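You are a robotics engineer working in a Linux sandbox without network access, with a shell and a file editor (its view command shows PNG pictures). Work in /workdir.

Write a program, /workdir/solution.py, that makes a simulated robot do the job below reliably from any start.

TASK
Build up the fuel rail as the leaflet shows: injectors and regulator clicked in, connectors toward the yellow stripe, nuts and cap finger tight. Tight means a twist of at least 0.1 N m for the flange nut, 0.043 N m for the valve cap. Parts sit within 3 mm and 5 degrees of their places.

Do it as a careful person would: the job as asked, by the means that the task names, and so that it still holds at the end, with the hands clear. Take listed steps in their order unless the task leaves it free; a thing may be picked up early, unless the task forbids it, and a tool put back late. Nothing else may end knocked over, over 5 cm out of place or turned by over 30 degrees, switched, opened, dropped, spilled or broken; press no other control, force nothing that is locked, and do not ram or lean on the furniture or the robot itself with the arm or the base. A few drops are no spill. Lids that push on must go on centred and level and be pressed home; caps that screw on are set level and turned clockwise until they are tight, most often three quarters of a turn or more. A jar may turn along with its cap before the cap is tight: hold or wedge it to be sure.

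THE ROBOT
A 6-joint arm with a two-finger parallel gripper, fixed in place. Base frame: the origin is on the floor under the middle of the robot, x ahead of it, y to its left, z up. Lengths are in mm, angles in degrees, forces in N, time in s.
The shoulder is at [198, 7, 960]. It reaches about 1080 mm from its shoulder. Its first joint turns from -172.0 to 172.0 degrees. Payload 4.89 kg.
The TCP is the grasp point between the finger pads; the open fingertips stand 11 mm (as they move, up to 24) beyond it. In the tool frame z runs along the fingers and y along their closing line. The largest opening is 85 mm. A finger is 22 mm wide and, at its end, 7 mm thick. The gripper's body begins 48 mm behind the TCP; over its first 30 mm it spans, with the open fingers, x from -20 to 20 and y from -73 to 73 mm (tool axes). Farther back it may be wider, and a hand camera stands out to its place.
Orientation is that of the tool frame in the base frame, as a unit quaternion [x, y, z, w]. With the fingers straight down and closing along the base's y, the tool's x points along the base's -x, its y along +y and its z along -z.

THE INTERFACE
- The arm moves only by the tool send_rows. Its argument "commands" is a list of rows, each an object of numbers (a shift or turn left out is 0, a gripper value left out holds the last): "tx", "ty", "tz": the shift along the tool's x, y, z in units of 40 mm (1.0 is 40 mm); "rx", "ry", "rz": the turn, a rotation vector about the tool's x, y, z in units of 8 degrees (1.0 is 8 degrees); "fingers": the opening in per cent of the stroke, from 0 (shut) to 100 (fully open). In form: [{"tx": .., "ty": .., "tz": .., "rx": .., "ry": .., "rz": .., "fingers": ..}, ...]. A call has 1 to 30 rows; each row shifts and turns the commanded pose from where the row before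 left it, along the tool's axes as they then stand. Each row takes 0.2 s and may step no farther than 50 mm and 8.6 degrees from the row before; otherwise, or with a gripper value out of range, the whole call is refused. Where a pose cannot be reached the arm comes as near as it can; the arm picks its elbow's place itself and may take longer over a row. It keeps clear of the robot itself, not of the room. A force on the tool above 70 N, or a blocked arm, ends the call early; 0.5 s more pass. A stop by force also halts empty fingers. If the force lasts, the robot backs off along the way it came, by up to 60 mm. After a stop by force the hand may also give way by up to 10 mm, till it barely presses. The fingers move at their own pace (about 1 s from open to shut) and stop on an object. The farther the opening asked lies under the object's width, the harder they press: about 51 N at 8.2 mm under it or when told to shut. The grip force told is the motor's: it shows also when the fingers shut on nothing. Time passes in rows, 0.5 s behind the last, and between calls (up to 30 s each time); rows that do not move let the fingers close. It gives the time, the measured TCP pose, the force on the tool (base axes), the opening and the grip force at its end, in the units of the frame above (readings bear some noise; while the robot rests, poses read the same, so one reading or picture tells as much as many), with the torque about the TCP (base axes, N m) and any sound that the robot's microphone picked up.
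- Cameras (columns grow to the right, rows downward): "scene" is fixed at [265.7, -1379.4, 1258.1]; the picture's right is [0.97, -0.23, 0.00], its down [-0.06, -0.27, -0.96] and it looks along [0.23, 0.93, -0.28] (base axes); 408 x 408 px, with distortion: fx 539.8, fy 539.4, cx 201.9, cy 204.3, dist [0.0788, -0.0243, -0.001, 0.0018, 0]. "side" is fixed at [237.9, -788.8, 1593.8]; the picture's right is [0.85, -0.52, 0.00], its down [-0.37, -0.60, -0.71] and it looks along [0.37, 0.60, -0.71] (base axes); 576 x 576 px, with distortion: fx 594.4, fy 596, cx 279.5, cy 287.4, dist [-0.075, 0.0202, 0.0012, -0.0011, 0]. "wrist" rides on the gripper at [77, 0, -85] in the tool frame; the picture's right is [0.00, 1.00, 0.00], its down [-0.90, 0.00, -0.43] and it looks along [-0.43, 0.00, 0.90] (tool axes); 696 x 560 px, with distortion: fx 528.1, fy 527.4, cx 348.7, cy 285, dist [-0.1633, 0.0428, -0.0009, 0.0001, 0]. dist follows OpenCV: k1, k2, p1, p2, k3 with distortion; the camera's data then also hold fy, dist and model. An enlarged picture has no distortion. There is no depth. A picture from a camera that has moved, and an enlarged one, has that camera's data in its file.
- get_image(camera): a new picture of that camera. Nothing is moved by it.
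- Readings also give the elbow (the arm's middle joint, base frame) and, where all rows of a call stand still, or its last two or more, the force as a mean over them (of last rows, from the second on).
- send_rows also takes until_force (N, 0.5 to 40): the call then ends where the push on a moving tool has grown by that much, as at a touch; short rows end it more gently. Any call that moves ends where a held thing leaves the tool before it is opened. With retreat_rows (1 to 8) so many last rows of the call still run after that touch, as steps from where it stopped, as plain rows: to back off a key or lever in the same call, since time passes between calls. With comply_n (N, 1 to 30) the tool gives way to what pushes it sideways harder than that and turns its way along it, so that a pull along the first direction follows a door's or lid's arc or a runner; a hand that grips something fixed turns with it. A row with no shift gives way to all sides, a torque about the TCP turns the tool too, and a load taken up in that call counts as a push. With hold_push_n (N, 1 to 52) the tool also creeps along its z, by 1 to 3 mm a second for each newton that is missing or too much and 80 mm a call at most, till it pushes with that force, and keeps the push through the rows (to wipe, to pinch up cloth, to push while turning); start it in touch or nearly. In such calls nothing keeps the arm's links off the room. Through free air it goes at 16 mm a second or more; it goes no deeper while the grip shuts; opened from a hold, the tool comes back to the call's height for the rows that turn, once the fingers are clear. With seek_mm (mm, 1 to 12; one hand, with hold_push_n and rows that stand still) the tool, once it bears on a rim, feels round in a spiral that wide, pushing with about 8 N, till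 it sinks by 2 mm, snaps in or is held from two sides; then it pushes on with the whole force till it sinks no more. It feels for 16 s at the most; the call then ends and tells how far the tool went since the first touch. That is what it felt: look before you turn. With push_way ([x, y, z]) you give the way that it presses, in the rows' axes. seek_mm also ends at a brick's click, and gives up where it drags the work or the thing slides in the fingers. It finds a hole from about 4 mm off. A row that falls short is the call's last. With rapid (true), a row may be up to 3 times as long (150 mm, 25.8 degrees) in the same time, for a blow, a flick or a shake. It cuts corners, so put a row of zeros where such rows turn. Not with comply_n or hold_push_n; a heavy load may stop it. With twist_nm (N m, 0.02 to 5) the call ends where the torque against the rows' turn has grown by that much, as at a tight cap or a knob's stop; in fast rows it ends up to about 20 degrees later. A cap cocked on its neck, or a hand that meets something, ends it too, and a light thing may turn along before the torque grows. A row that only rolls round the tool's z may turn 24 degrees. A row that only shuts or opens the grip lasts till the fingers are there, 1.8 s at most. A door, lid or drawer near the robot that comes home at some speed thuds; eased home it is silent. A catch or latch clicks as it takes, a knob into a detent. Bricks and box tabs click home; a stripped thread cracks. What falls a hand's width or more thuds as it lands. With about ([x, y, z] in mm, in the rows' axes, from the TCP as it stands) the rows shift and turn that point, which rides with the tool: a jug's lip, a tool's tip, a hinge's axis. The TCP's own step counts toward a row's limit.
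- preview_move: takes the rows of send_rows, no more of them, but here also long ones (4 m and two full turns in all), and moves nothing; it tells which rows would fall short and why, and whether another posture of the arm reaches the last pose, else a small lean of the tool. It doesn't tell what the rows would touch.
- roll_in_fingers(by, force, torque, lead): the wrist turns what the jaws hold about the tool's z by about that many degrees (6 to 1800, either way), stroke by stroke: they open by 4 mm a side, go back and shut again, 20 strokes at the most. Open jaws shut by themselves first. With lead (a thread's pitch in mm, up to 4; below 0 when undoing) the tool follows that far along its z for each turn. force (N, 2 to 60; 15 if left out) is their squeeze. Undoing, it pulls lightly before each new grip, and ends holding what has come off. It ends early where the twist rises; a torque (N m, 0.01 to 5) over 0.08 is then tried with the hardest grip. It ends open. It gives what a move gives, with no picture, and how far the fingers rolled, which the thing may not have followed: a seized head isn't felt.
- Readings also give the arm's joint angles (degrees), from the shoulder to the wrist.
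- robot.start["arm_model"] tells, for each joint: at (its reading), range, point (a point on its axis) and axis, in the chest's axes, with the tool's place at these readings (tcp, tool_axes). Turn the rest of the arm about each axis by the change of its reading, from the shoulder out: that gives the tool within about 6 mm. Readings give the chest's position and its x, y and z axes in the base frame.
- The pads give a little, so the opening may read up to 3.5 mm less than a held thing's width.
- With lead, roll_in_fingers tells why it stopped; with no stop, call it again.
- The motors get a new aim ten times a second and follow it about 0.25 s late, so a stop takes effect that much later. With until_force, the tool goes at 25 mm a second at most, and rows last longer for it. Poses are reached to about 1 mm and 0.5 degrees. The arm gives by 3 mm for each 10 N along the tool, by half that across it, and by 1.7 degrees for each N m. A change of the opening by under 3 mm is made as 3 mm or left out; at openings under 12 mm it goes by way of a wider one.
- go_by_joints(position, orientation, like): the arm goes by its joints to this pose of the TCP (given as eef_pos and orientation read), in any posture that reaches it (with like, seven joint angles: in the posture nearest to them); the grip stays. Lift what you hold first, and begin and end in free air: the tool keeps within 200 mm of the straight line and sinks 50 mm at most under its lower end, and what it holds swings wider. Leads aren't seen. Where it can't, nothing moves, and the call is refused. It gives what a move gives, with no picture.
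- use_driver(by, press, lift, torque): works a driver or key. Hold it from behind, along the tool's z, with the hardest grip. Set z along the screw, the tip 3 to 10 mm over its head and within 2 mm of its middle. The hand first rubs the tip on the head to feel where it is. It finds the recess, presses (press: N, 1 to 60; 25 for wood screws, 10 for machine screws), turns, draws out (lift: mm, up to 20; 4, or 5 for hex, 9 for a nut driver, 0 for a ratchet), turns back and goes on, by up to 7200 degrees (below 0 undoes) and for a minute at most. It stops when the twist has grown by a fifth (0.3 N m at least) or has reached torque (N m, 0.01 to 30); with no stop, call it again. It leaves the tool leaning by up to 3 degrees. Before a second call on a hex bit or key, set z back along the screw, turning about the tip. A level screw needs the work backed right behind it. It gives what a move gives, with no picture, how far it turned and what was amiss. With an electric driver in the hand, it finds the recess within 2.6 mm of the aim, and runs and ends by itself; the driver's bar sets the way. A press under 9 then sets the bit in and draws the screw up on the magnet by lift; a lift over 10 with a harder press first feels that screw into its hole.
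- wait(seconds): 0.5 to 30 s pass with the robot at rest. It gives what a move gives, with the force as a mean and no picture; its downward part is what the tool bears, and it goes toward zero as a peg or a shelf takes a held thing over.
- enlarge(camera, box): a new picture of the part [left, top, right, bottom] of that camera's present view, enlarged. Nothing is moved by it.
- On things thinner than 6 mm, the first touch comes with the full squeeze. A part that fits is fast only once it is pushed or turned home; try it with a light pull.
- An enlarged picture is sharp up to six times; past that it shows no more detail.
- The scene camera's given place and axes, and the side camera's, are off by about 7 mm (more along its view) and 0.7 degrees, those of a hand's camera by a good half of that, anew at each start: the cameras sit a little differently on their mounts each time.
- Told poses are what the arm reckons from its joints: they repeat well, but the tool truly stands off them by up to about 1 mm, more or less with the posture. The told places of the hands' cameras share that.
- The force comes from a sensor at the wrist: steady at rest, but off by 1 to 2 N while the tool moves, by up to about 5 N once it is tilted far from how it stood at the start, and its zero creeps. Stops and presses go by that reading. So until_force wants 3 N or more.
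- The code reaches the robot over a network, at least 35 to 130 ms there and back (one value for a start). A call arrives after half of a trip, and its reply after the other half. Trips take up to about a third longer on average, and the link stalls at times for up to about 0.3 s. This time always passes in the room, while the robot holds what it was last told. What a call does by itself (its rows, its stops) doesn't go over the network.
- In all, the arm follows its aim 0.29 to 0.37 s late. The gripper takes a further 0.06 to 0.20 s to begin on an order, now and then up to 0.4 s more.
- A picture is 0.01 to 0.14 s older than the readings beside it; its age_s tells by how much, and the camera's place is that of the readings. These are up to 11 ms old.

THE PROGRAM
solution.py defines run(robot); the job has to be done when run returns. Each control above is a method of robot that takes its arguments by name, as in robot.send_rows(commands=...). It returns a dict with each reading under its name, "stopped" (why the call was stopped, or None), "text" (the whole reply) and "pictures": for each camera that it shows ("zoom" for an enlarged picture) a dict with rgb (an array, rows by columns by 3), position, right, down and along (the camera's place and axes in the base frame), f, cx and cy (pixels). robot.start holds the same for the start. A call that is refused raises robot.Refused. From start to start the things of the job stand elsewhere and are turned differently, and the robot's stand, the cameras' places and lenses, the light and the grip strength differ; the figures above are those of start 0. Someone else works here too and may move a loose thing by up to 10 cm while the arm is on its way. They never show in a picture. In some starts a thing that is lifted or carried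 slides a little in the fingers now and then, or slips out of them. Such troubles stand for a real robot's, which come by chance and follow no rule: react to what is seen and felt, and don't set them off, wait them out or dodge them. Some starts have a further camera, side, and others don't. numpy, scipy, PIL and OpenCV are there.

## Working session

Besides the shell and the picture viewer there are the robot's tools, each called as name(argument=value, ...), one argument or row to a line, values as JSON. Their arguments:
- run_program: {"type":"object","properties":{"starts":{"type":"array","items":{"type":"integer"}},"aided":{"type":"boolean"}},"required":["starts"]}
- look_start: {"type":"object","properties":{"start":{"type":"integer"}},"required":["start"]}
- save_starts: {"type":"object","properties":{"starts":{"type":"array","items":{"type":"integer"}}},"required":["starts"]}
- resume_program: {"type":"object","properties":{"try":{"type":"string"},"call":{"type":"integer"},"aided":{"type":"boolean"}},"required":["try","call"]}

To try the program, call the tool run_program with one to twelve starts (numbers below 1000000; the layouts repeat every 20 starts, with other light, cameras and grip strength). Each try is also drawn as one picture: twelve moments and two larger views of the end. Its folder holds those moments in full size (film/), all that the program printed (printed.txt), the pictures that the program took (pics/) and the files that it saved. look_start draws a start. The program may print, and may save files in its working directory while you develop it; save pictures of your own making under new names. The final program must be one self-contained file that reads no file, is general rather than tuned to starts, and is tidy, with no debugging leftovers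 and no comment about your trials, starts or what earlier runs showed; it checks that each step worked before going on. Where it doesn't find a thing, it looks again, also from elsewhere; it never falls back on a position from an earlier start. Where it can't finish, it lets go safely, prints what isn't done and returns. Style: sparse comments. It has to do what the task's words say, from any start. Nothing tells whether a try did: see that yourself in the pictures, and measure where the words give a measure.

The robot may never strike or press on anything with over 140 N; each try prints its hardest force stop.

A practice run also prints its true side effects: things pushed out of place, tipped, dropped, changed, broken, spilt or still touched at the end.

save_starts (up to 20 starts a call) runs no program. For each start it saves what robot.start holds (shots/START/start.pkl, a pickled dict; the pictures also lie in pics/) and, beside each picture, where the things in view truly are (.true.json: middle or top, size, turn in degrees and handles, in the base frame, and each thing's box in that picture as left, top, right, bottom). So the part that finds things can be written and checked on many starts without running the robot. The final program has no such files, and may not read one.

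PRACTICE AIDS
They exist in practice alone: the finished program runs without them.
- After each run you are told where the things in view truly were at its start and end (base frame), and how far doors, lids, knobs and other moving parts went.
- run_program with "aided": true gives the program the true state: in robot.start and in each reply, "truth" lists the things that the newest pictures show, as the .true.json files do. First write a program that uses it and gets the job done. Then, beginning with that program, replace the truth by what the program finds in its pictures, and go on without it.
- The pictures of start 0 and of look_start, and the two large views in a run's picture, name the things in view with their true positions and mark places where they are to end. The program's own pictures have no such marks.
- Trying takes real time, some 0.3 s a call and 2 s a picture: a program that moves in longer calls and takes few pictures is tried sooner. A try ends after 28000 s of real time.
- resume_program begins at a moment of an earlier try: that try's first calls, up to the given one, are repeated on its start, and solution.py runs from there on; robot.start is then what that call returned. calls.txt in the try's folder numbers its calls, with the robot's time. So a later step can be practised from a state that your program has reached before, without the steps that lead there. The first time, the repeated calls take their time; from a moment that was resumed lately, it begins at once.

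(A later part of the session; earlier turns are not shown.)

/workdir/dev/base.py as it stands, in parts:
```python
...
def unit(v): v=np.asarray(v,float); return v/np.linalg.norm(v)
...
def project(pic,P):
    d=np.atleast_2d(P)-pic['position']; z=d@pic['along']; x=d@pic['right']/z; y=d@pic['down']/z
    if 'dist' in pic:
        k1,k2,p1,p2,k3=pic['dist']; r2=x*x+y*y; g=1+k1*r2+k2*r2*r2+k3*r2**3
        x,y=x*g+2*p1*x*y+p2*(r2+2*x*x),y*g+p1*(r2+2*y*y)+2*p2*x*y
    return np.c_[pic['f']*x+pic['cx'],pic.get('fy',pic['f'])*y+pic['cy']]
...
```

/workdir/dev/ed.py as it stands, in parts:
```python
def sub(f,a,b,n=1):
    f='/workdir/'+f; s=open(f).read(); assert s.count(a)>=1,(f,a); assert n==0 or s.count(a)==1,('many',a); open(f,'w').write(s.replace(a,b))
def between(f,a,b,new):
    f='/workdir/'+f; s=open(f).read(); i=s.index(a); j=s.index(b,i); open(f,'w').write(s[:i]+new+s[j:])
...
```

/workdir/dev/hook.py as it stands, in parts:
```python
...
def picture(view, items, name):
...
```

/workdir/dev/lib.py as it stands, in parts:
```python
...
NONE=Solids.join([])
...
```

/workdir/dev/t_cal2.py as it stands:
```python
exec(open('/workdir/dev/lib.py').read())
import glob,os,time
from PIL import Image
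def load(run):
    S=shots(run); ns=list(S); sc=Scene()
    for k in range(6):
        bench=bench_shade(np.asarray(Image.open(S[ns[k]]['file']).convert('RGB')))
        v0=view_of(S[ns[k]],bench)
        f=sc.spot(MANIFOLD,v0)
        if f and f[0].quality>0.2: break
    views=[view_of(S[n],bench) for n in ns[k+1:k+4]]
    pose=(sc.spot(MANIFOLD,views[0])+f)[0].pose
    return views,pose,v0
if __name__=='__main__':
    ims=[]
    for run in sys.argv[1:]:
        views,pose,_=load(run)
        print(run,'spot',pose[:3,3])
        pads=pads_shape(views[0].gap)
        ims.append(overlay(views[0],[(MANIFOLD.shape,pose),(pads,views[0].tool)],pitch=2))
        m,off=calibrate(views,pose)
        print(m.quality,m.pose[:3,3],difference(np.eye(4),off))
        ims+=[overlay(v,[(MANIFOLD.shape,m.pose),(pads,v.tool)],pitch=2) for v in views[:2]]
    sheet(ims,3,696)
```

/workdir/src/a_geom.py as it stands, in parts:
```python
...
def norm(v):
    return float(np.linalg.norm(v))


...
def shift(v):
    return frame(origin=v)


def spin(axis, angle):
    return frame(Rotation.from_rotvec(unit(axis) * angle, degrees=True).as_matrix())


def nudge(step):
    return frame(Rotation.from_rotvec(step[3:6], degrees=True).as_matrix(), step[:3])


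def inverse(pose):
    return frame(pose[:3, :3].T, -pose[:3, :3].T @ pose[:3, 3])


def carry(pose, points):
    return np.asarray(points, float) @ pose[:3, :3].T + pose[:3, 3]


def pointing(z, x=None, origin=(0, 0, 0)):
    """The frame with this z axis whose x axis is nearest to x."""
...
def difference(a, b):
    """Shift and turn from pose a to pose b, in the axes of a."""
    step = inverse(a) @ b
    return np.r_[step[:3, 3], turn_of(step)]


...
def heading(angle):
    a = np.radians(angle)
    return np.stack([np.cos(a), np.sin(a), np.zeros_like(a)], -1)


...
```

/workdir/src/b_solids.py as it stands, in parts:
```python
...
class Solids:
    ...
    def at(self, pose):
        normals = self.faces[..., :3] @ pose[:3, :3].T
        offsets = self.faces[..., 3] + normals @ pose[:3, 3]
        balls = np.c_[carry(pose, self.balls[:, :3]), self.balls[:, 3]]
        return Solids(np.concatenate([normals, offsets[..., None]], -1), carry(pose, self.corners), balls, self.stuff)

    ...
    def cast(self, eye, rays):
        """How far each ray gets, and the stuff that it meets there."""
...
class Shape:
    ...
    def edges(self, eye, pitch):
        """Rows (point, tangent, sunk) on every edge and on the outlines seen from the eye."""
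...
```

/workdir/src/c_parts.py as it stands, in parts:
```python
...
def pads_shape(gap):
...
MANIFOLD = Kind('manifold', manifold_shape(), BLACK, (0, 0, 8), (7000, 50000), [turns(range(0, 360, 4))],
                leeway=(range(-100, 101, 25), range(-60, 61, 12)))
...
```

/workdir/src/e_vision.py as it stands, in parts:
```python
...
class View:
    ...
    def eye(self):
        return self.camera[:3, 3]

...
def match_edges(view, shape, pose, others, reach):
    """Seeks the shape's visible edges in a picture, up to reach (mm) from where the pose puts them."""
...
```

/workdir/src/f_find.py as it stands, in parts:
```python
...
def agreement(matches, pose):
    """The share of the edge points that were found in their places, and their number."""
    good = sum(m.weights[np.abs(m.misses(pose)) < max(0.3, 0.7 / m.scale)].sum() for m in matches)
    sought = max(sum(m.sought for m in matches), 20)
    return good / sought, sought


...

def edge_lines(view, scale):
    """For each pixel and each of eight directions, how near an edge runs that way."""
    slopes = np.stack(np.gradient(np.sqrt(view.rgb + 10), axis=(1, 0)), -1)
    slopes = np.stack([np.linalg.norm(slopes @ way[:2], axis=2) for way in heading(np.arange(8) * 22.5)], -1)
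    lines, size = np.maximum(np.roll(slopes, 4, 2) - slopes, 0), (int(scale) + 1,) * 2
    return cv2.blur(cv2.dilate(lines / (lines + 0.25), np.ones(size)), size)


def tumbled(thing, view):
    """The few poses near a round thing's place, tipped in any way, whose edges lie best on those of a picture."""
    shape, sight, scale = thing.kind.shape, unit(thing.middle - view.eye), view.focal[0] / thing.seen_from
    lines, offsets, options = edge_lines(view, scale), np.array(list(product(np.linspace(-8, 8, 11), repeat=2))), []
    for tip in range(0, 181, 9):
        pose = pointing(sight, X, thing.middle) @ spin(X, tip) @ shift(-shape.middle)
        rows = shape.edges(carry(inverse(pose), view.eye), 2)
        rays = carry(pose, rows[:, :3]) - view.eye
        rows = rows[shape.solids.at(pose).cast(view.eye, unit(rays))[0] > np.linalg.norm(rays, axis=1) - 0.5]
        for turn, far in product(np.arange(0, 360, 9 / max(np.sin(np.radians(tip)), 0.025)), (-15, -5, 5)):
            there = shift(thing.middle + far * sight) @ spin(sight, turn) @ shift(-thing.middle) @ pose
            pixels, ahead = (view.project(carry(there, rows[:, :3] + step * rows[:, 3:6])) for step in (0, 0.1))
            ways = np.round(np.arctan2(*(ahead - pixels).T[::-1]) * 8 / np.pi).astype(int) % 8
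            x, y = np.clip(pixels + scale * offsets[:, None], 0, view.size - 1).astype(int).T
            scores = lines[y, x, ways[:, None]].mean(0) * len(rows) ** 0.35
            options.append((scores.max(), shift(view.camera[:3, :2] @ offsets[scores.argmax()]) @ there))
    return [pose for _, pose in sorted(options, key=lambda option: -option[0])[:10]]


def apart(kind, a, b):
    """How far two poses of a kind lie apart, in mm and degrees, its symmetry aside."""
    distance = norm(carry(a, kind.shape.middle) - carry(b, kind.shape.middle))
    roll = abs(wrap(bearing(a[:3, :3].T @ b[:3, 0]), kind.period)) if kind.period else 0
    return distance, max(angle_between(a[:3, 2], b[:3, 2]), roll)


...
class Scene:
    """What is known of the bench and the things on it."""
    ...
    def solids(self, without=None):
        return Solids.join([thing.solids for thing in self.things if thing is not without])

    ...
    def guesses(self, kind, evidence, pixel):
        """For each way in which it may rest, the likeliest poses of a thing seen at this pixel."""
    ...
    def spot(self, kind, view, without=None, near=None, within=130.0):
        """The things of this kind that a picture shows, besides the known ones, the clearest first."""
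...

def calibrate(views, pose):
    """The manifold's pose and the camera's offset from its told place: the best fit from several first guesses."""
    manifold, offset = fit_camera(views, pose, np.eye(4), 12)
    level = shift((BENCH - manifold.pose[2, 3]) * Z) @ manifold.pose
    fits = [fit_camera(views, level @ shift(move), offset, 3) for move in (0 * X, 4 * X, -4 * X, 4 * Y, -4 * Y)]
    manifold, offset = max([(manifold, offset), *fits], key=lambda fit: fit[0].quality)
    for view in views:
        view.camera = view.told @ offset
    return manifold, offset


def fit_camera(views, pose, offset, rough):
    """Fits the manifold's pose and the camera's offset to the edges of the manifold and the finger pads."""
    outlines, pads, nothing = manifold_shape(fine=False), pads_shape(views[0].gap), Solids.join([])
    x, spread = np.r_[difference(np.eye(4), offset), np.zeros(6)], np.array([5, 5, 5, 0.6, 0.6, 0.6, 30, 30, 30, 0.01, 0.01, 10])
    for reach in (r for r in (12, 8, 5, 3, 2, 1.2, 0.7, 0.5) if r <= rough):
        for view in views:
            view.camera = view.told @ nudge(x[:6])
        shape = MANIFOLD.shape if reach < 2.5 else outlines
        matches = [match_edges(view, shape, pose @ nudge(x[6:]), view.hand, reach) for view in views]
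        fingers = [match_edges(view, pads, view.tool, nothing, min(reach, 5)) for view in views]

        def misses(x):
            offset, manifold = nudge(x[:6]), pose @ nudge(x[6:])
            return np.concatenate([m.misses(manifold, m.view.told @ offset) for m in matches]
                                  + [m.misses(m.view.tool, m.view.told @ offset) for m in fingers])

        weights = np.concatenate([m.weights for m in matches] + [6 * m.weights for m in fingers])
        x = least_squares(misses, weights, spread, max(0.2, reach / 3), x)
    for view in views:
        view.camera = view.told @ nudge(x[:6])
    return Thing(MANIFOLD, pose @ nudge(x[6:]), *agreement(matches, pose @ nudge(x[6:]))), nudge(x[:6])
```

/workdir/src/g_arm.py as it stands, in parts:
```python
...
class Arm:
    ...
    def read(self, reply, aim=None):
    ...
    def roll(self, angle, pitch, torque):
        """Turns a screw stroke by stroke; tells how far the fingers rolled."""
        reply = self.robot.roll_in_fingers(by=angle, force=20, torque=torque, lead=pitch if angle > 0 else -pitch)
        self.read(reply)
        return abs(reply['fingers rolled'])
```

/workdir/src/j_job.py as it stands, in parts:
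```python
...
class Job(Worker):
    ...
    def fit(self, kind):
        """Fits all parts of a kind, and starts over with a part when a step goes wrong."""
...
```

View /tmp/a.png

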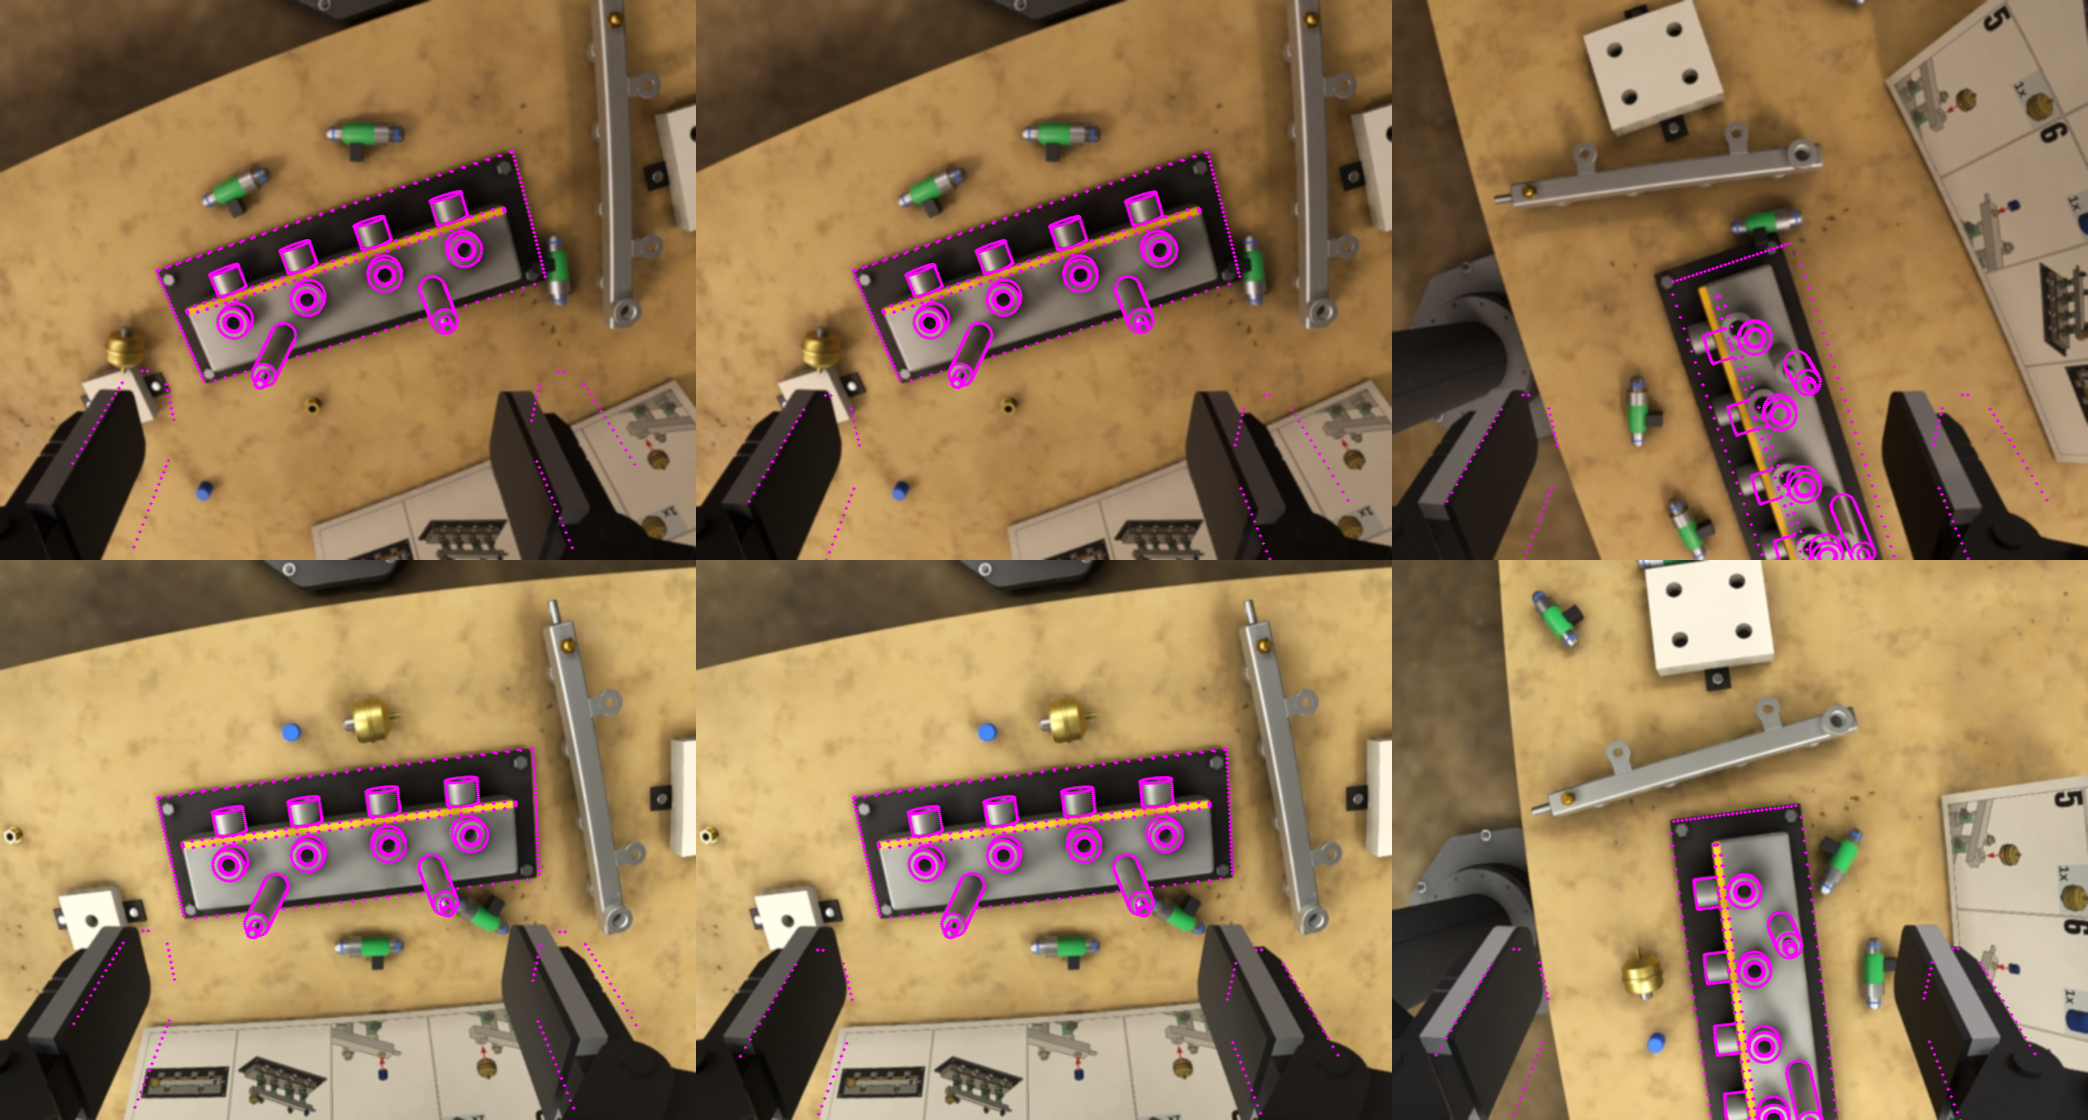

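```bash
cd /workdir && cat dev/ed.py && sed -n 1,107p src/a_geom.py && grep -n "def edges" -A28 src/b_solids.py
```

```text
def sub(f,a,b,n=1):
    f='/workdir/'+f; s=open(f).read(); assert s.count(a)>=1,(f,a); assert n==0 or s.count(a)==1,('many',a); open(f,'w').write(s.replace(a,b))
def between(f,a,b,new):
    f='/workdir/'+f; s=open(f).read(); i=s.index(a); j=s.index(b,i); open(f,'w').write(s[:i]+new+s[j:])
A,B,C,D,E,F,G,H,I,J=['src/'+x+'.py' for x in 'a_geom b_solids c_parts d_kin e_vision f_find g_arm h_plan i_sight j_job'.split()]
"""Builds up the fuel rail: injectors, rail, flange nuts, regulator, valve cap.

Parts are found by colour in the hand camera's pictures and measured by fitting solid models
to their edges. Parts that lie on their side are stood up in the white blocks and taken anew
from above. Lengths are in mm, angles in degrees, poses are 4 x 4 matrices.
"""
from dataclasses import dataclass
from functools import lru_cache
from itertools import islice, product

import cv2
import numpy as np
from scipy.ndimage import maximum_filter1d
from scipy.spatial.transform import Rotation

X, Y, Z = np.eye(3)


class Trouble(Exception):
    """A step did not work out."""


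# ---------------------------------------------------------------- geometry

def norm(v):
    return float(np.linalg.norm(v))


def unit(v):
    v = np.asarray(v, float)
    return v / np.maximum(np.linalg.norm(v, axis=-1, keepdims=True), 1e-9)


def frame(axes=np.eye(3), origin=(0, 0, 0)):
    pose = np.eye(4)
    pose[:3, :3], pose[:3, 3] = axes, origin
    return pose


def shift(v):
    return frame(origin=v)


def spin(axis, angle):
    return frame(Rotation.from_rotvec(unit(axis) * angle, degrees=True).as_matrix())


def nudge(step):
    return frame(Rotation.from_rotvec(step[3:6], degrees=True).as_matrix(), step[:3])


def inverse(pose):
    return frame(pose[:3, :3].T, -pose[:3, :3].T @ pose[:3, 3])


def carry(pose, points):
    return np.asarray(points, float) @ pose[:3, :3].T + pose[:3, 3]


def pointing(z, x=None, origin=(0, 0, 0)):
    """The frame with this z axis whose x axis is nearest to x."""
    z = unit(z)
    if x is None or norm(np.cross(z, x)) < 1e-6:
        x = X if abs(z[0]) < 0.9 else Y
    y = unit(np.cross(z, x))
    return frame(np.column_stack([np.cross(y, z), y, z]), origin)


def turn_of(pose):
    return Rotation.from_matrix(pose[:3, :3]).as_rotvec(degrees=True)


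def difference(a, b):
    """Shift and turn from pose a to pose b, in the axes of a."""
    step = inverse(a) @ b
    return np.r_[step[:3, 3], turn_of(step)]


def angle_between(a, b):
    return float(np.degrees(np.arccos(np.clip(unit(a) @ unit(b), -1, 1))))


def heading(angle):
    a = np.radians(angle)
    return np.stack([np.cos(a), np.sin(a), np.zeros_like(a)], -1)


def bearing(v):
    return float(np.degrees(np.arctan2(v[1], v[0])))


def wrap(angle, period=360.0):
    return (angle + period / 2) % period - period / 2


def ball(point, radius):
    """Some points all round a point."""
    return point + radius * unit([way for way in product((-1, 0, 1), repeat=3) if any(way)])


def straight(a, b, step=10.0, turn=4.0):
    """Poses on the straight way from a to b, without a."""
    d = difference(a, b)
    n = int(max(1, np.ceil(norm(d[:3]) / step), np.ceil(norm(d[3:]) / turn)))
    return [a @ nudge(d * i / n) for i in range(1, n + 1)]


146:    def edges(self, eye, pitch):
147-        """Rows (point, tangent, sunk) on every edge and on the outlines seen from the eye."""
148-        lines = list(self.lines)
149-        for place, r0, z0, r1, z1, arc in self.cones:
150-            e = carry(inverse(place), eye)
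151-            cosine = (r0 + (r1 - r0) / (z1 - z0) * (e[2] - z0)) / max(np.hypot(e[0], e[1]), 1e-6)
152-            if abs(cosine) < 1:
153-                angles = wrap(bearing(e) + np.degrees(np.arccos(cosine)) * np.array([-1, 1]))
154-                for way in heading(angles[np.abs(angles) <= arc]):
155-                    lines.append(carry(place, [r0 * way + z0 * Z, r1 * way + z1 * Z]))
156-        rows = [np.zeros((0, 7))]
157-        for a, b in lines:
158-            n = min(round(norm(b - a) / pitch), 30)
159-            u = (np.arange(n)[:, None] + 1) / (n + 1)
160-            rows.append(np.c_[a + u * (b - a), np.tile([*unit(b - a), 0], (n, 1))])
161-        for place, radius, sunk in self.rings:
162-            angles = np.linspace(0, 360, int(np.clip(6.3 * radius / pitch, 8, 60)), endpoint=False)
163-            tangents = heading(angles + 90) @ place[:3, :3].T
164-            rows.append(np.c_[carry(place, radius * heading(angles)), tangents, np.full(len(angles), sunk)])
165-        return np.vstack(rows)
166-
167-
```

```bash
cd /workdir && cp src/f_find.py /tmp/f_old.py && python - <<'EOF'
exec(open('dev/ed.py').read())
between(F,'def edge_lines(view, scale):','def apart(kind','''def edge_lines(view, scale):
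    """For each pixel and each of eight directions, how near an edge runs that way."""
    slopes = np.stack(np.gradient(np.sqrt(view.rgb + 10), axis=(1, 0)), -1)
    slopes = np.stack([np.linalg.norm(slopes @ way[:2], axis=2) for way in heading(np.arange(8) * 22.5)], -1)
    lines, size = np.maximum(np.roll(slopes, 4, 2) - slopes, 0), (int(scale) + 1,) * 2
    return cv2.blur(cv2.dilate(lines / (lines + 0.25), np.ones(size)), size)


def on_lines(view, lines, pose, rows, offsets):
    """How well some edge points lie on such lines, for each of many offsets in the picture."""
    pixels, ahead = (view.project(carry(pose, rows[:, :3] + step * rows[:, 3:6])) for step in (0, 0.1))
    ways = np.round(np.arctan2(*(ahead - pixels).T[::-1]) * 8 / np.pi).astype(int) % 8
    x, y = np.clip(pixels + offsets[:, None], 0, view.size - 1).astype(int).T
    return lines[y, x, ways[:, None]].mean(0)


def tumbled(thing, view):
    """The few poses near a round thing's place, tipped in any way, whose edges lie best on those of a picture."""
    shape, sight, scale = thing.kind.shape, unit(thing.middle - view.eye), view.focal[0] / thing.seen_from
    lines, offsets, options = edge_lines(view, scale), np.array(list(product(np.linspace(-8, 8, 11), repeat=2))), []
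    for tip in range(0, 181, 9):
        pose = pointing(sight, X, thing.middle) @ spin(X, tip) @ shift(-shape.middle)
        rows = shape.edges(carry(inverse(pose), view.eye), 2)
        rays = carry(pose, rows[:, :3]) - view.eye
        rows = rows[shape.solids.at(pose).cast(view.eye, unit(rays))[0] > np.linalg.norm(rays, axis=1) - 0.5]
        for turn, far in product(np.arange(0, 360, 9 / max(np.sin(np.radians(tip)), 0.025)), (-15, -5, 5)):
            there = shift(thing.middle + far * sight) @ spin(sight, turn) @ shift(-thing.middle) @ pose
            scores = on_lines(view, lines, there, rows, scale * offsets) * len(rows) ** 0.35
            options.append((scores.max(), shift(view.camera[:3, :2] @ offsets[scores.argmax()]) @ there))
    return [pose for _, pose in sorted(options, key=lambda option: -option[0])[:10]]


''')
between(F,'def calibrate(views, pose):','def fit_camera(','''def pads_offset(views):
    """The shift of the camera that best puts the finger pads' edges on the lines of some pictures."""
    view, lines = views[0], np.mean([edge_lines(view, 4) for view in views], 0)
    rows = pads_shape(view.gap).edges(carry(inverse(view.tool), view.eye), 2)
    return shift(max(product(np.arange(-15, 15.1, 1.5), np.arange(-15, 15.1, 1.5), range(-21, 22, 2)), key=lambda move: on_lines(
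        view, lines, view.told @ inverse(view.told @ shift(move)) @ view.tool, rows, np.zeros((1, 2)))[0]))


def calibrate(views, pose):
    """The manifold's pose and the camera's offset from its told place: the best fit from several first guesses."""
    offset = pads_offset(views)
    pose = views[0].told @ offset @ inverse(views[0].told) @ pose
    fits = [fit_camera(views, pose @ shift(move), offset, 12) for move in (0 * X,)]
    manifold, offset = max(fits, key=lambda fit: fit[0].quality)
    for view in views:
        view.camera = view.told @ offset
    return manifold, offset


''')
EOF
cat > dev/t_cal3.py <<'EOF'
src=open('/workdir/dev/t_cal2.py').read().split("if __name__")[0]; exec(src)
for run in sorted(os.path.basename(r) for p in sys.argv[1:] for r in glob.glob('/workdir/runs/'+p)):
    views,pose,_=load(run); t0=time.process_time()
    o=pads_offset(views); t1=time.process_time()
    m,off=calibrate(views,pose)
    pads=pads_shape(views[0].gap)
    q=agreement([match_edges(views[0],pads,views[0].tool,NONE,0.5)],views[0].tool)[0]
    print(run,o[:3,3],'%.1fs'%(t1-t0),'q %.2f pads %.2f'%(m.quality,q),m.pose[:3,3],difference(np.eye(4),off),flush=True)
EOF
(OMP_NUM_THREADS=1 timeout 550 python dev/t_cal3.py '031_*' '024_*' > /tmp/c1.txt 2>&1 & OMP_NUM_THREADS=1 timeout 550 python dev/t_cal3.py '028_*' '029_*' > /tmp/c2.txt 2>&1; wait); cat /tmp/c1.txt /tmp/c2.txt
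```

```text
024_start21 [ 4.5 -3.  -3. ] 1.7s q 0.66 pads 0.93 [610.27 -20.27 737.72] [ 3.08 -3.26 -3.65 -0.    0.41 -0.16]
024_start23 [-3.  0. -1.] 1.7s q 0.72 pads 0.90 [ 417.04 -445.96  739.06] [-2.14 -0.48  0.33  0.07 -0.11 -0.15]
024_start28 [ 0.  -4.5 -5. ] 1.7s q 0.73 pads 0.51 [609.99 -68.86 738.51] [-0.05 -3.09 -4.1   0.3   0.16 -0.3 ]
024_start30 [ 0.  -1.5 11. ] 1.8s q 0.73 pads 0.95 [559.93 -69.71 738.44] [ 0.81 -1.26 10.81 -0.13  0.04  0.02]
024_start31 [1.5 0.  9. ] 1.7s q 0.73 pads 0.87 [ 609.48 -119.55  739.2 ] [ 0.91  1.02  8.29  0.05 -0.07 -0.19]
024_start32 [7.5 0.  3. ] 1.8s q 0.75 pads 0.81 [ 760.61 -169.56  739.47] [7.65 0.06 3.25 0.08 0.02 0.05]
024_start33 [ 0.   1.5 -1. ] 1.8s q 0.75 pads 0.98 [ 660.61 -221.56  739.61] [ 1.02  1.24 -1.16  0.05 -0.02  0.2 ]
024_start34 [ 1.5 -4.5 11. ] 1.8s q 0.66 pads 0.86 [ 276.03 -586.49  738.69] [ 2.31 -4.31 10.59 -0.28 -0.01  0.09]
024_start35 [0. 0. 1.] 1.8s q 0.73 pads 0.86 [610.48 -20.51 738.71] [-0.16  0.56 -0.4  -0.02 -0.16  0.26]
024_start36 [ 4.5 -3.   1. ] 1.8s q 0.75 pads 0.77 [709.49 130.01 738.66] [ 3.85 -2.24  0.38  0.1   0.63  0.42]
024_start37 [ 1.5  3.  -1. ] 1.8s q 0.74 pads 0.98 [ 760.36 -220.67  738.7 ] [ 0.55  3.42 -0.95 -0.    0.38 -0.13]
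024_start38 [ 0. -3.  5.] 1.8s q 0.69 pads 0.98 [ 660.5  -120.29  738.4 ] [-0.19 -3.85  5.98 -0.08  0.28 -0.06]
031_start60 [ 9.  -4.5 -3. ] 1.8s q 0.69 pads 0.67 [ 609.17 -169.2   738.39] [ 8.23 -4.64 -3.5   0.21  0.41  0.02]
031_start61 [ 3.  -4.5 -3. ] 1.7s q 0.74 pads 0.85 [610.52 -20.8  738.22] [ 1.54 -5.35 -1.8  -0.05  0.37 -0.66]
031_start62 [ 3.  -4.5  1. ] 1.8s q 0.70 pads 0.97 [ 559.89 -119.22  738.57] [ 2.44 -4.63  0.32 -0.22  0.14  0.15]
031_start63 [ 6.   1.5 -3. ] 1.7s q 0.74 pads 0.98 [ 416.76 -445.15  738.52] [ 7.51  1.14 -1.45 -0.06 -0.12  0.55]
031_start64 [0. 3. 7.] 1.7s q 0.72 pads 0.98 [ 759.94 -120.12  738.56] [-0.46  2.44  6.69 -0.49  0.5  -0.08]
031_start65 [ -1.5  -1.5 -11. ] 1.7s q 0.68 pads 1.00 [ 559.5  -120.09  738.8 ] [ -0.94  -2.22 -10.93  -0.2   -0.12  -0.1 ]
031_start66 [-3. -6.  1.] 1.8s q 0.67 pads 0.74 [ 609.27 -169.77  738.99] [-2.62 -5.46  1.09  0.01 -0.04 -0.29]
031_start67 [-1.5 -1.5  3. ] 1.7s q 0.64 pads 0.96 [659.66  79.86 737.49] [-2.11  0.04  1.49  0.5   0.11  0.14]
031_start68 [3.  1.5 9. ] 1.7s q 0.68 pads 0.97 [609.85 -70.05 738.44] [ 3.46  1.65  7.93 -0.31 -0.24  0.17]
031_start69 [1.5 3.  7. ] 1.8s q 0.70 pads 0.78 [ 659.42 -169.67  738.67] [ 1.91  2.53  7.37 -0.37  0.06  0.32]
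031_start70 [ 3.  3. -7.] 1.7s q 0.67 pads 0.93 [559.96 -69.21 737.42] [ 2.92  3.13 -6.54 -0.28  0.17 -0.03]
031_start71 [-1.5 -3.   5. ] 1.8s q 0.70 pads 0.96 [ 611.13 -120.56  738.72] [-0.62 -2.78  4.15  0.34 -0.31 -0.08]
028_start39 [3. 3. 3.] 1.8s q 0.62 pads 0.95 [711.14 -70.22 738.71] [3.26 2.5  3.25 0.03 0.02 0.06]
028_start40 [3.  1.5 3. ] 1.8s q 0.75 pads 0.54 [ 609.38 -169.5   739.52] [ 2.67  1.3   2.05  0.22  0.24 -0.18]
028_start41 [ 0. -3.  1.] 1.7s q 0.76 pads 0.96 [611.45 -21.08 739.65] [ 0.74 -3.21  0.53 -0.35 -0.07  0.14]
028_start42 [ 0. -3. -3.] 1.8s q 0.76 pads 0.97 [ 559.57 -119.98  739.07] [-0.51 -2.61 -2.85  0.03  0.02 -0.33]
028_start43 [ 0.  -1.5 -7. ] 1.7s q 0.61 pads 0.98 [ 417.54 -447.7   737.56] [-0.24 -2.48 -6.5  -0.32  0.38 -0.11]
028_start44 [ 1.5 -4.5  1. ] 1.8s q 0.75 pads 0.88 [ 759.82 -119.77  738.65] [ 2.22 -5.78  2.65 -0.4  -0.08 -0.23]
028_start45 [-3.  3. -9.] 1.7s q 0.73 pads 0.75 [ 560.34 -119.77  739.42] [-3.99  2.68 -8.19 -0.14  0.24  0.13]
028_start46 [ 1.5  3.  -3. ] 1.7s q 0.67 pads 0.99 [ 610.83 -169.82  738.39] [ 2.48  3.63 -3.32  0.04 -0.02  0.31]
028_start47 [-4.5 -6.   9. ] 1.8s q 0.75 pads 0.96 [660.24  79.73 738.43] [-5.05 -5.27  8.34  0.21  0.15 -0.29]
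028_start48 [ 6.  3. -3.] 1.6s q 0.73 pads 0.79 [609.48 -70.33 738.8 ] [ 5.39  2.98 -3.76 -0.19  0.04 -0.26]
028_start49 [1.5 1.5 9. ] 1.7s q 0.67 pads 0.96 [ 659.38 -170.18  738.86] [ 0.68  1.96  8.25 -0.11  0.42  0.18]
028_start54 [ 0.  -1.5  7. ] 1.7s q 0.68 pads 0.13 [ 276.77 -586.39  738.87] [ 1.12 -1.02  7.07  0.14 -0.19 -0.27]
029_start41 [ 0. -3.  1.] 1.7s q 0.76 pads 0.95 [611.43 -21.06 739.74] [ 0.75 -3.22  0.46 -0.35 -0.06  0.13]
029_start42 [ 0. -3. -3.] 1.6s q 0.74 pads 0.55 [ 559.84 -120.08  738.64] [-0.32 -2.45 -2.5   0.04  0.03 -0.14]
029_start46 [ 1.5  3.  -3. ] 1.8s q 0.68 pads 0.99 [ 610.86 -169.83  738.46] [ 2.52  3.69 -3.35  0.05 -0.01  0.29]
029_start50 [ 1.5 -1.5 -9. ] 1.6s q 0.63 pads 0.94 [560.94 -69.56 737.82] [ 0.87 -1.74 -7.94 -0.14  0.29  0.19]
029_start51 [-3.  0.  3.] 1.7s q 0.69 pads 0.46 [ 610.98 -120.5   738.48] [-3.06  0.95  3.75 -0.15 -0.08 -0.39]
029_start52 [0. 0. 5.] 1.7s q 0.67 pads 0.95 [ 760.8  -169.46  738.41] [-0.14 -0.75  4.56 -0.27 -0.02  0.49]
029_start53 [-1.5 -3.   9. ] 1.7s q 0.67 pads 0.47 [ 660.17 -221.32  736.99] [-1.7  -2.95 10.08  0.    0.14  0.18]
029_start55 [ 0.  -1.5 11. ] 1.7s q 0.70 pads 0.95 [609.14 -20.37 739.  ] [ 1.88 -0.09  8.71  0.38 -0.3   0.25]
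029_start56 [ 4.5 -1.5  7. ] 1.7s q 0.75 pads 0.94 [710.21 130.01 738.75] [ 4.07 -0.94  5.94  0.16 -0.03  0.11]
029_start57 [ 1.5  0.  -5. ] 1.7s q 0.73 pads 0.86 [ 759.82 -219.39  739.38] [ 1.41 -0.8  -4.45 -0.22 -0.12 -0.05]
029_start58 [ -4.5   0.  -11. ] 1.7s q 0.71 pads 0.99 [ 660.26 -120.84  739.4 ] [-4.21 -0.78 -9.94 -0.17  0.04  0.17]
029_start59 [ 0. -3. -3.] 1.7s q 0.66 pads 0.96 [708.87 -69.75 738.18] [ 0.66 -3.03 -2.69 -0.29  0.13  0.51]
```

```bash
cd /workdir && cat > dev/t_cal4.py <<'EOF'
src=open('/workdir/dev/t_cal2.py').read().split("if __name__")[0]; exec(src)
K=float(os.environ.get('K',1.5)); N=int(os.environ.get('N',2)); bad=tot=0
for run in sorted(os.path.basename(r) for p in sys.argv[1:] for r in glob.glob('/workdir/runs/'+p)):
    rng=np.random.default_rng(int(run[:3])*1000+int(run[9:]))
    views,pose,v0=load(run)
    m,off=calibrate(views,pose)
    true=[v.told@off for v in views+[v0]]
    for k in range(N):
        e=rng.normal(size=6)*[3,3,6,.27,.27,.27]*K
        for v,t in zip(views+[v0],true): v.told=v.camera=t@inverse(nudge(e))
        f=Scene().spot(MANIFOLD,views[0])
        if not f: print(run,e,'no spot'); continue
        m2,o2=calibrate(views,f[0].pose); d=difference(m.pose,m2.pose); tot+=1
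        if np.abs(d).max()>0.8: bad+=1; print(run,e,'spot q %.2f'%f[0].quality,difference(m.pose,f[0].pose)[[0,1,5]],'q %.2f -> %.2f'%(m.quality,m2.quality),d[[0,1,2,5]],flush=True)
print(bad,'of',tot)
EOF
(OMP_NUM_THREADS=1 timeout 570 python dev/t_cal4.py '031_*' '024_*' > /tmp/c1.txt 2>&1 & OMP_NUM_THREADS=1 timeout 570 python dev/t_cal4.py '028_*' '029_*' > /tmp/c2.txt 2>&1; wait); cat /tmp/c1.txt /tmp/c2.txt
```

```text
0 of 48
028_start44 [-1.28  2.43 -5.92 -1.06 -0.76 -0.13] spot q 0.41 [-12.39  -9.69  -0.14] q 0.75 -> 0.27 [-3.8  -3.45 -0.55  0.12]
1 of 48
```

```bash
cd /workdir && python - <<'EOF'
exec(open('dev/ed.py').read())
between(F,'def pads_offset(views):','def fit_camera(','''def pads_offset(views):
    """The shift of the camera that best puts the edges of the finger pads on the lines that some pictures share."""
    view, lines = views[0], np.mean([edge_lines(view, 4) for view in views], 0)
    rows, across = pads_shape(view.gap).edges(carry(inverse(view.tool), view.eye), 2), np.linspace(-15, 15, 21)

    def score(move):
        return on_lines(view, lines, shift(-view.told[:3, :3] @ move) @ view.tool, rows, np.zeros((1, 2)))[0]

    return shift(max(product(across, across, range(-25, 26, 2)), key=score))


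def calibrate(views, pose):
    """The manifold's pose and the camera's offset from its told place: the best fit from several first guesses."""
    offset = pads_offset(views)
    pose = views[0].told @ offset @ inverse(views[0].told) @ pose
    fits = [fit_camera(views, pose @ shift([x, y, 0]), offset) for x, y in product((0, -8, 8), repeat=2)]
    manifold, offset = max(fits, key=lambda fit: fit[0].quality)
    for view in views:
        view.camera = view.told @ offset
    return manifold, offset


''')
sub(F,'def fit_camera(views, pose, offset, rough):','def fit_camera(views, pose, offset):')
sub(F,'for reach in (r for r in (12, 8, 5, 3, 2, 1.2, 0.7, 0.5) if r <= rough):','for reach in (12, 8, 5, 3, 2, 1.2, 0.7, 0.5):')
sub(F,'nothing, min(reach, 5))','nothing, min(reach, 2))')
EOF
(K=2.5 N=1 OMP_NUM_THREADS=1 timeout 570 python dev/t_cal4.py '031_*' '024_*' > /tmp/c1.txt 2>&1 & K=2.5 N=1 OMP_NUM_THREADS=1 timeout 570 python dev/t_cal4.py '028_*' '029_*' > /tmp/c2.txt 2>&1; wait); cat /tmp/c1.txt /tmp/c2.txt
```

```text
024_start23 [ -3.48  -2.56 -32.38  -0.51   0.27   0.46] spot q 0.29 [-7.85 -0.55  0.43] q 0.72 -> 0.63 [ -0.49   1.1  -18.54   0.72]
024_start30 [ 9.75 -2.96 36.44  0.84  0.03 -0.03] spot q 0.24 [25.02  6.88 -0.09] q 0.73 -> 0.39 [ 8.8  -4.73 22.95  1.26]
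024_start37 [-16.21  -4.98  12.97  -1.65  -0.78   0.07] spot q 0.41 [-24.64  -1.88  -0.14] q 0.74 -> 0.62 [-0.42 -0.54  6.93 -0.13]
031_start67 [ 6.13 -1.25 32.15  0.29 -0.1   0.6 ] spot q 0.26 [15.71  3.01  0.58] q 0.64 -> 0.56 [ 0.43  0.17  5.83 -0.15]
031_start68 [ 1.24  6.51 30.17 -0.45 -0.42 -0.56] spot q 0.23 [  5.68 -11.06  -0.62] q 0.69 -> 0.57 [ 0.11 -1.17 15.61 -0.58]
5 of 24
028_start40 [-8.31  7.5  -3.3  -1.26  0.96  2.5 ] spot q 0.50 [ -6.34 -17.32   2.45] q 0.75 -> 0.59 [-1.33 -0.44  0.47  0.31]
028_start44 [ 7.84 -2.72 33.96 -0.67 -0.08  0.79] spot q 0.24 [17.49 -4.78  0.74] q 0.75 -> 0.59 [-0.29 -0.61  4.8  -0.  ]
028_start54 [-1.27 -5.07 32.27 -0.05  0.85 -0.02] spot q 0.23 [20.75  0.68 -0.11] q 0.69 -> 0.51 [ 2.43 -3.02 22.68  0.18]
029_start59 [ -7.98   4.72 -36.68   0.32   0.65   0.42] spot q 0.27 [ 0.4  -1.32  0.37] q 0.66 -> 0.52 [ -0.15   1.79 -25.44   0.79]
4 of 24
```

```bash
cd /workdir && (OMP_NUM_THREADS=1 timeout 550 python dev/t_cal3.py '031_*' '024_*' > /tmp/c1.txt 2>&1 & OMP_NUM_THREADS=1 timeout 550 python dev/t_cal3.py '028_*' '029_*' > /tmp/c2.txt 2>&1; wait); cat /tmp/c1.txt /tmp/c2.txt | awk '{$1=$1};1' | cut -d']' -f1,2,3 | sed 's/\[[^]]*\] [0-9.]*s//'
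```

```text
024_start21  q 0.66 pads 0.93 [610.27 -20.28 737.72] [ 3.08 -3.26 -3.65 -0. 0.41 -0.16
024_start23  q 0.72 pads 0.90 [ 417.04 -445.96 739.06] [-2.14 -0.48 0.33 0.07 -0.11 -0.15
024_start28  q 0.73 pads 0.51 [609.99 -68.85 738.51] [-0.05 -3.09 -4.1 0.3 0.16 -0.3 
024_start30  q 0.73 pads 0.95 [559.93 -69.71 738.44] [ 0.81 -1.26 10.81 -0.13 0.04 0.02
024_start31  q 0.73 pads 0.87 [ 609.48 -119.55 739.2 ] [ 0.91 1.02 8.29 0.05 -0.07 -0.19
024_start32  q 0.75 pads 0.81 [ 760.61 -169.56 739.47] [7.65 0.06 3.25 0.08 0.02 0.05
024_start33  q 0.75 pads 0.98 [ 660.61 -221.56 739.61] [ 1.02 1.24 -1.16 0.05 -0.02 0.21
024_start34  q 0.66 pads 0.86 [ 276.03 -586.49 738.68] [ 2.31 -4.31 10.59 -0.28 -0.01 0.09
024_start35  q 0.73 pads 0.86 [610.48 -20.51 738.71] [-0.16 0.56 -0.4 -0.02 -0.16 0.26
024_start36  q 0.75 pads 0.77 [709.49 130.01 738.66] [ 3.85 -2.24 0.38 0.1 0.63 0.42
024_start37  q 0.74 pads 0.98 [ 760.36 -220.67 738.7 ] [ 0.55 3.42 -0.95 -0. 0.38 -0.13
024_start38  q 0.70 pads 0.98 [ 660.5 -120.29 738.4 ] [-0.19 -3.85 5.98 -0.08 0.28 -0.06
031_start60  q 0.69 pads 0.67 [ 609.17 -169.2 738.39] [ 8.23 -4.64 -3.5 0.21 0.41 0.02
031_start61  q 0.74 pads 0.85 [610.52 -20.8 738.22] [ 1.54 -5.35 -1.8 -0.05 0.37 -0.66
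031_start62  q 0.70 pads 0.97 [ 559.89 -119.21 738.57] [ 2.44 -4.63 0.32 -0.22 0.14 0.15
031_start63  q 0.74 pads 0.98 [ 416.76 -445.15 738.52] [ 7.51 1.14 -1.45 -0.06 -0.12 0.55
031_start64  q 0.72 pads 0.98 [ 759.94 -120.13 738.56] [-0.46 2.44 6.69 -0.49 0.5 -0.08
031_start65  q 0.69 pads 1.00 [ 559.5 -120.09 738.8 ] [ -0.94 -2.22 -10.93 -0.2 -0.12 -0.1 
031_start66  q 0.67 pads 0.74 [ 609.27 -169.77 738.99] [-2.62 -5.46 1.09 0.01 -0.04 -0.29
031_start67  q 0.64 pads 0.96 [659.65 79.86 737.49] [-2.11 0.04 1.49 0.5 0.11 0.14
031_start68  q 0.69 pads 0.97 [609.85 -70.05 738.43] [ 3.46 1.65 7.93 -0.31 -0.24 0.17
031_start69  q 0.71 pads 0.78 [ 659.42 -169.67 738.68] [ 1.91 2.53 7.37 -0.37 0.06 0.32
031_start70  q 0.67 pads 0.93 [559.96 -69.21 737.42] [ 2.92 3.13 -6.54 -0.28 0.17 -0.03
031_start71  q 0.70 pads 0.96 [ 611.13 -120.56 738.72] [-0.62 -2.78 4.15 0.34 -0.31 -0.08
028_start39  q 0.62 pads 0.95 [711.14 -70.21 738.71] [3.26 2.5 3.25 0.03 0.02 0.06
028_start40  q 0.75 pads 0.54 [ 609.38 -169.5 739.52] [ 2.67 1.3 2.05 0.22 0.24 -0.18
028_start41  q 0.76 pads 0.96 [611.45 -21.08 739.65] [ 0.74 -3.21 0.53 -0.35 -0.07 0.14
028_start42  q 0.76 pads 0.97 [ 559.57 -119.98 739.07] [-0.51 -2.61 -2.85 0.03 0.02 -0.33
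028_start43  q 0.62 pads 0.98 [ 417.54 -447.7 737.56] [-0.24 -2.48 -6.5 -0.32 0.38 -0.11
028_start44  q 0.75 pads 0.88 [ 759.82 -119.77 738.65] [ 2.22 -5.78 2.65 -0.4 -0.08 -0.23
028_start45  q 0.73 pads 0.75 [ 560.34 -119.77 739.42] [-3.99 2.68 -8.19 -0.14 0.24 0.13
028_start46  q 0.67 pads 0.99 [ 610.83 -169.83 738.39] [ 2.48 3.63 -3.32 0.04 -0.02 0.31
028_start47  q 0.75 pads 0.96 [660.24 79.73 738.43] [-5.05 -5.27 8.34 0.21 0.15 -0.29
028_start48  q 0.73 pads 0.79 [609.48 -70.33 738.8 ] [ 5.39 2.98 -3.76 -0.19 0.04 -0.26
028_start49  q 0.68 pads 0.96 [ 659.38 -170.18 738.85] [ 0.68 1.96 8.25 -0.11 0.42 0.18
028_start54  q 0.69 pads 0.12 [ 276.77 -586.39 738.87] [ 1.12 -1.03 7.07 0.14 -0.19 -0.27
029_start41  q 0.76 pads 0.95 [611.43 -21.06 739.74] [ 0.75 -3.22 0.46 -0.35 -0.06 0.13
029_start42  q 0.74 pads 0.55 [ 559.84 -120.08 738.64] [-0.32 -2.45 -2.5 0.04 0.03 -0.14
029_start46  q 0.68 pads 0.99 [ 610.86 -169.83 738.47] [ 2.52 3.69 -3.35 0.05 -0.01 0.29
029_start50  q 0.63 pads 0.94 [560.94 -69.56 737.82] [ 0.87 -1.74 -7.94 -0.14 0.29 0.19
029_start51  q 0.70 pads 0.46 [ 610.98 -120.5 738.48] [-3.06 0.95 3.75 -0.15 -0.08 -0.39
029_start52  q 0.67 pads 0.95 [ 760.8 -169.46 738.41] [-0.14 -0.75 4.56 -0.27 -0.02 0.49
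029_start53  q 0.67 pads 0.47 [ 660.17 -221.32 736.99] [-1.7 -2.95 10.08 0. 0.14 0.18
029_start55  q 0.70 pads 0.95 [609.14 -20.37 738.99] [ 1.88 -0.09 8.71 0.38 -0.3 0.25
029_start56  q 0.75 pads 0.94 [710.21 130.01 738.75] [ 4.06 -0.94 5.94 0.16 -0.03 0.11
029_start57  q 0.74 pads 0.86 [ 759.82 -219.39 739.38] [ 1.41 -0.8 -4.45 -0.22 -0.12 -0.05
029_start58  q 0.71 pads 0.99 [ 660.26 -120.84 739.4 ] [-4.21 -0.78 -9.94 -0.17 0.04 0.17
029_start59  q 0.66 pads 0.96 [708.88 -69.76 738.18] [ 0.66 -3.03 -2.69 -0.29 0.13 0.51
```

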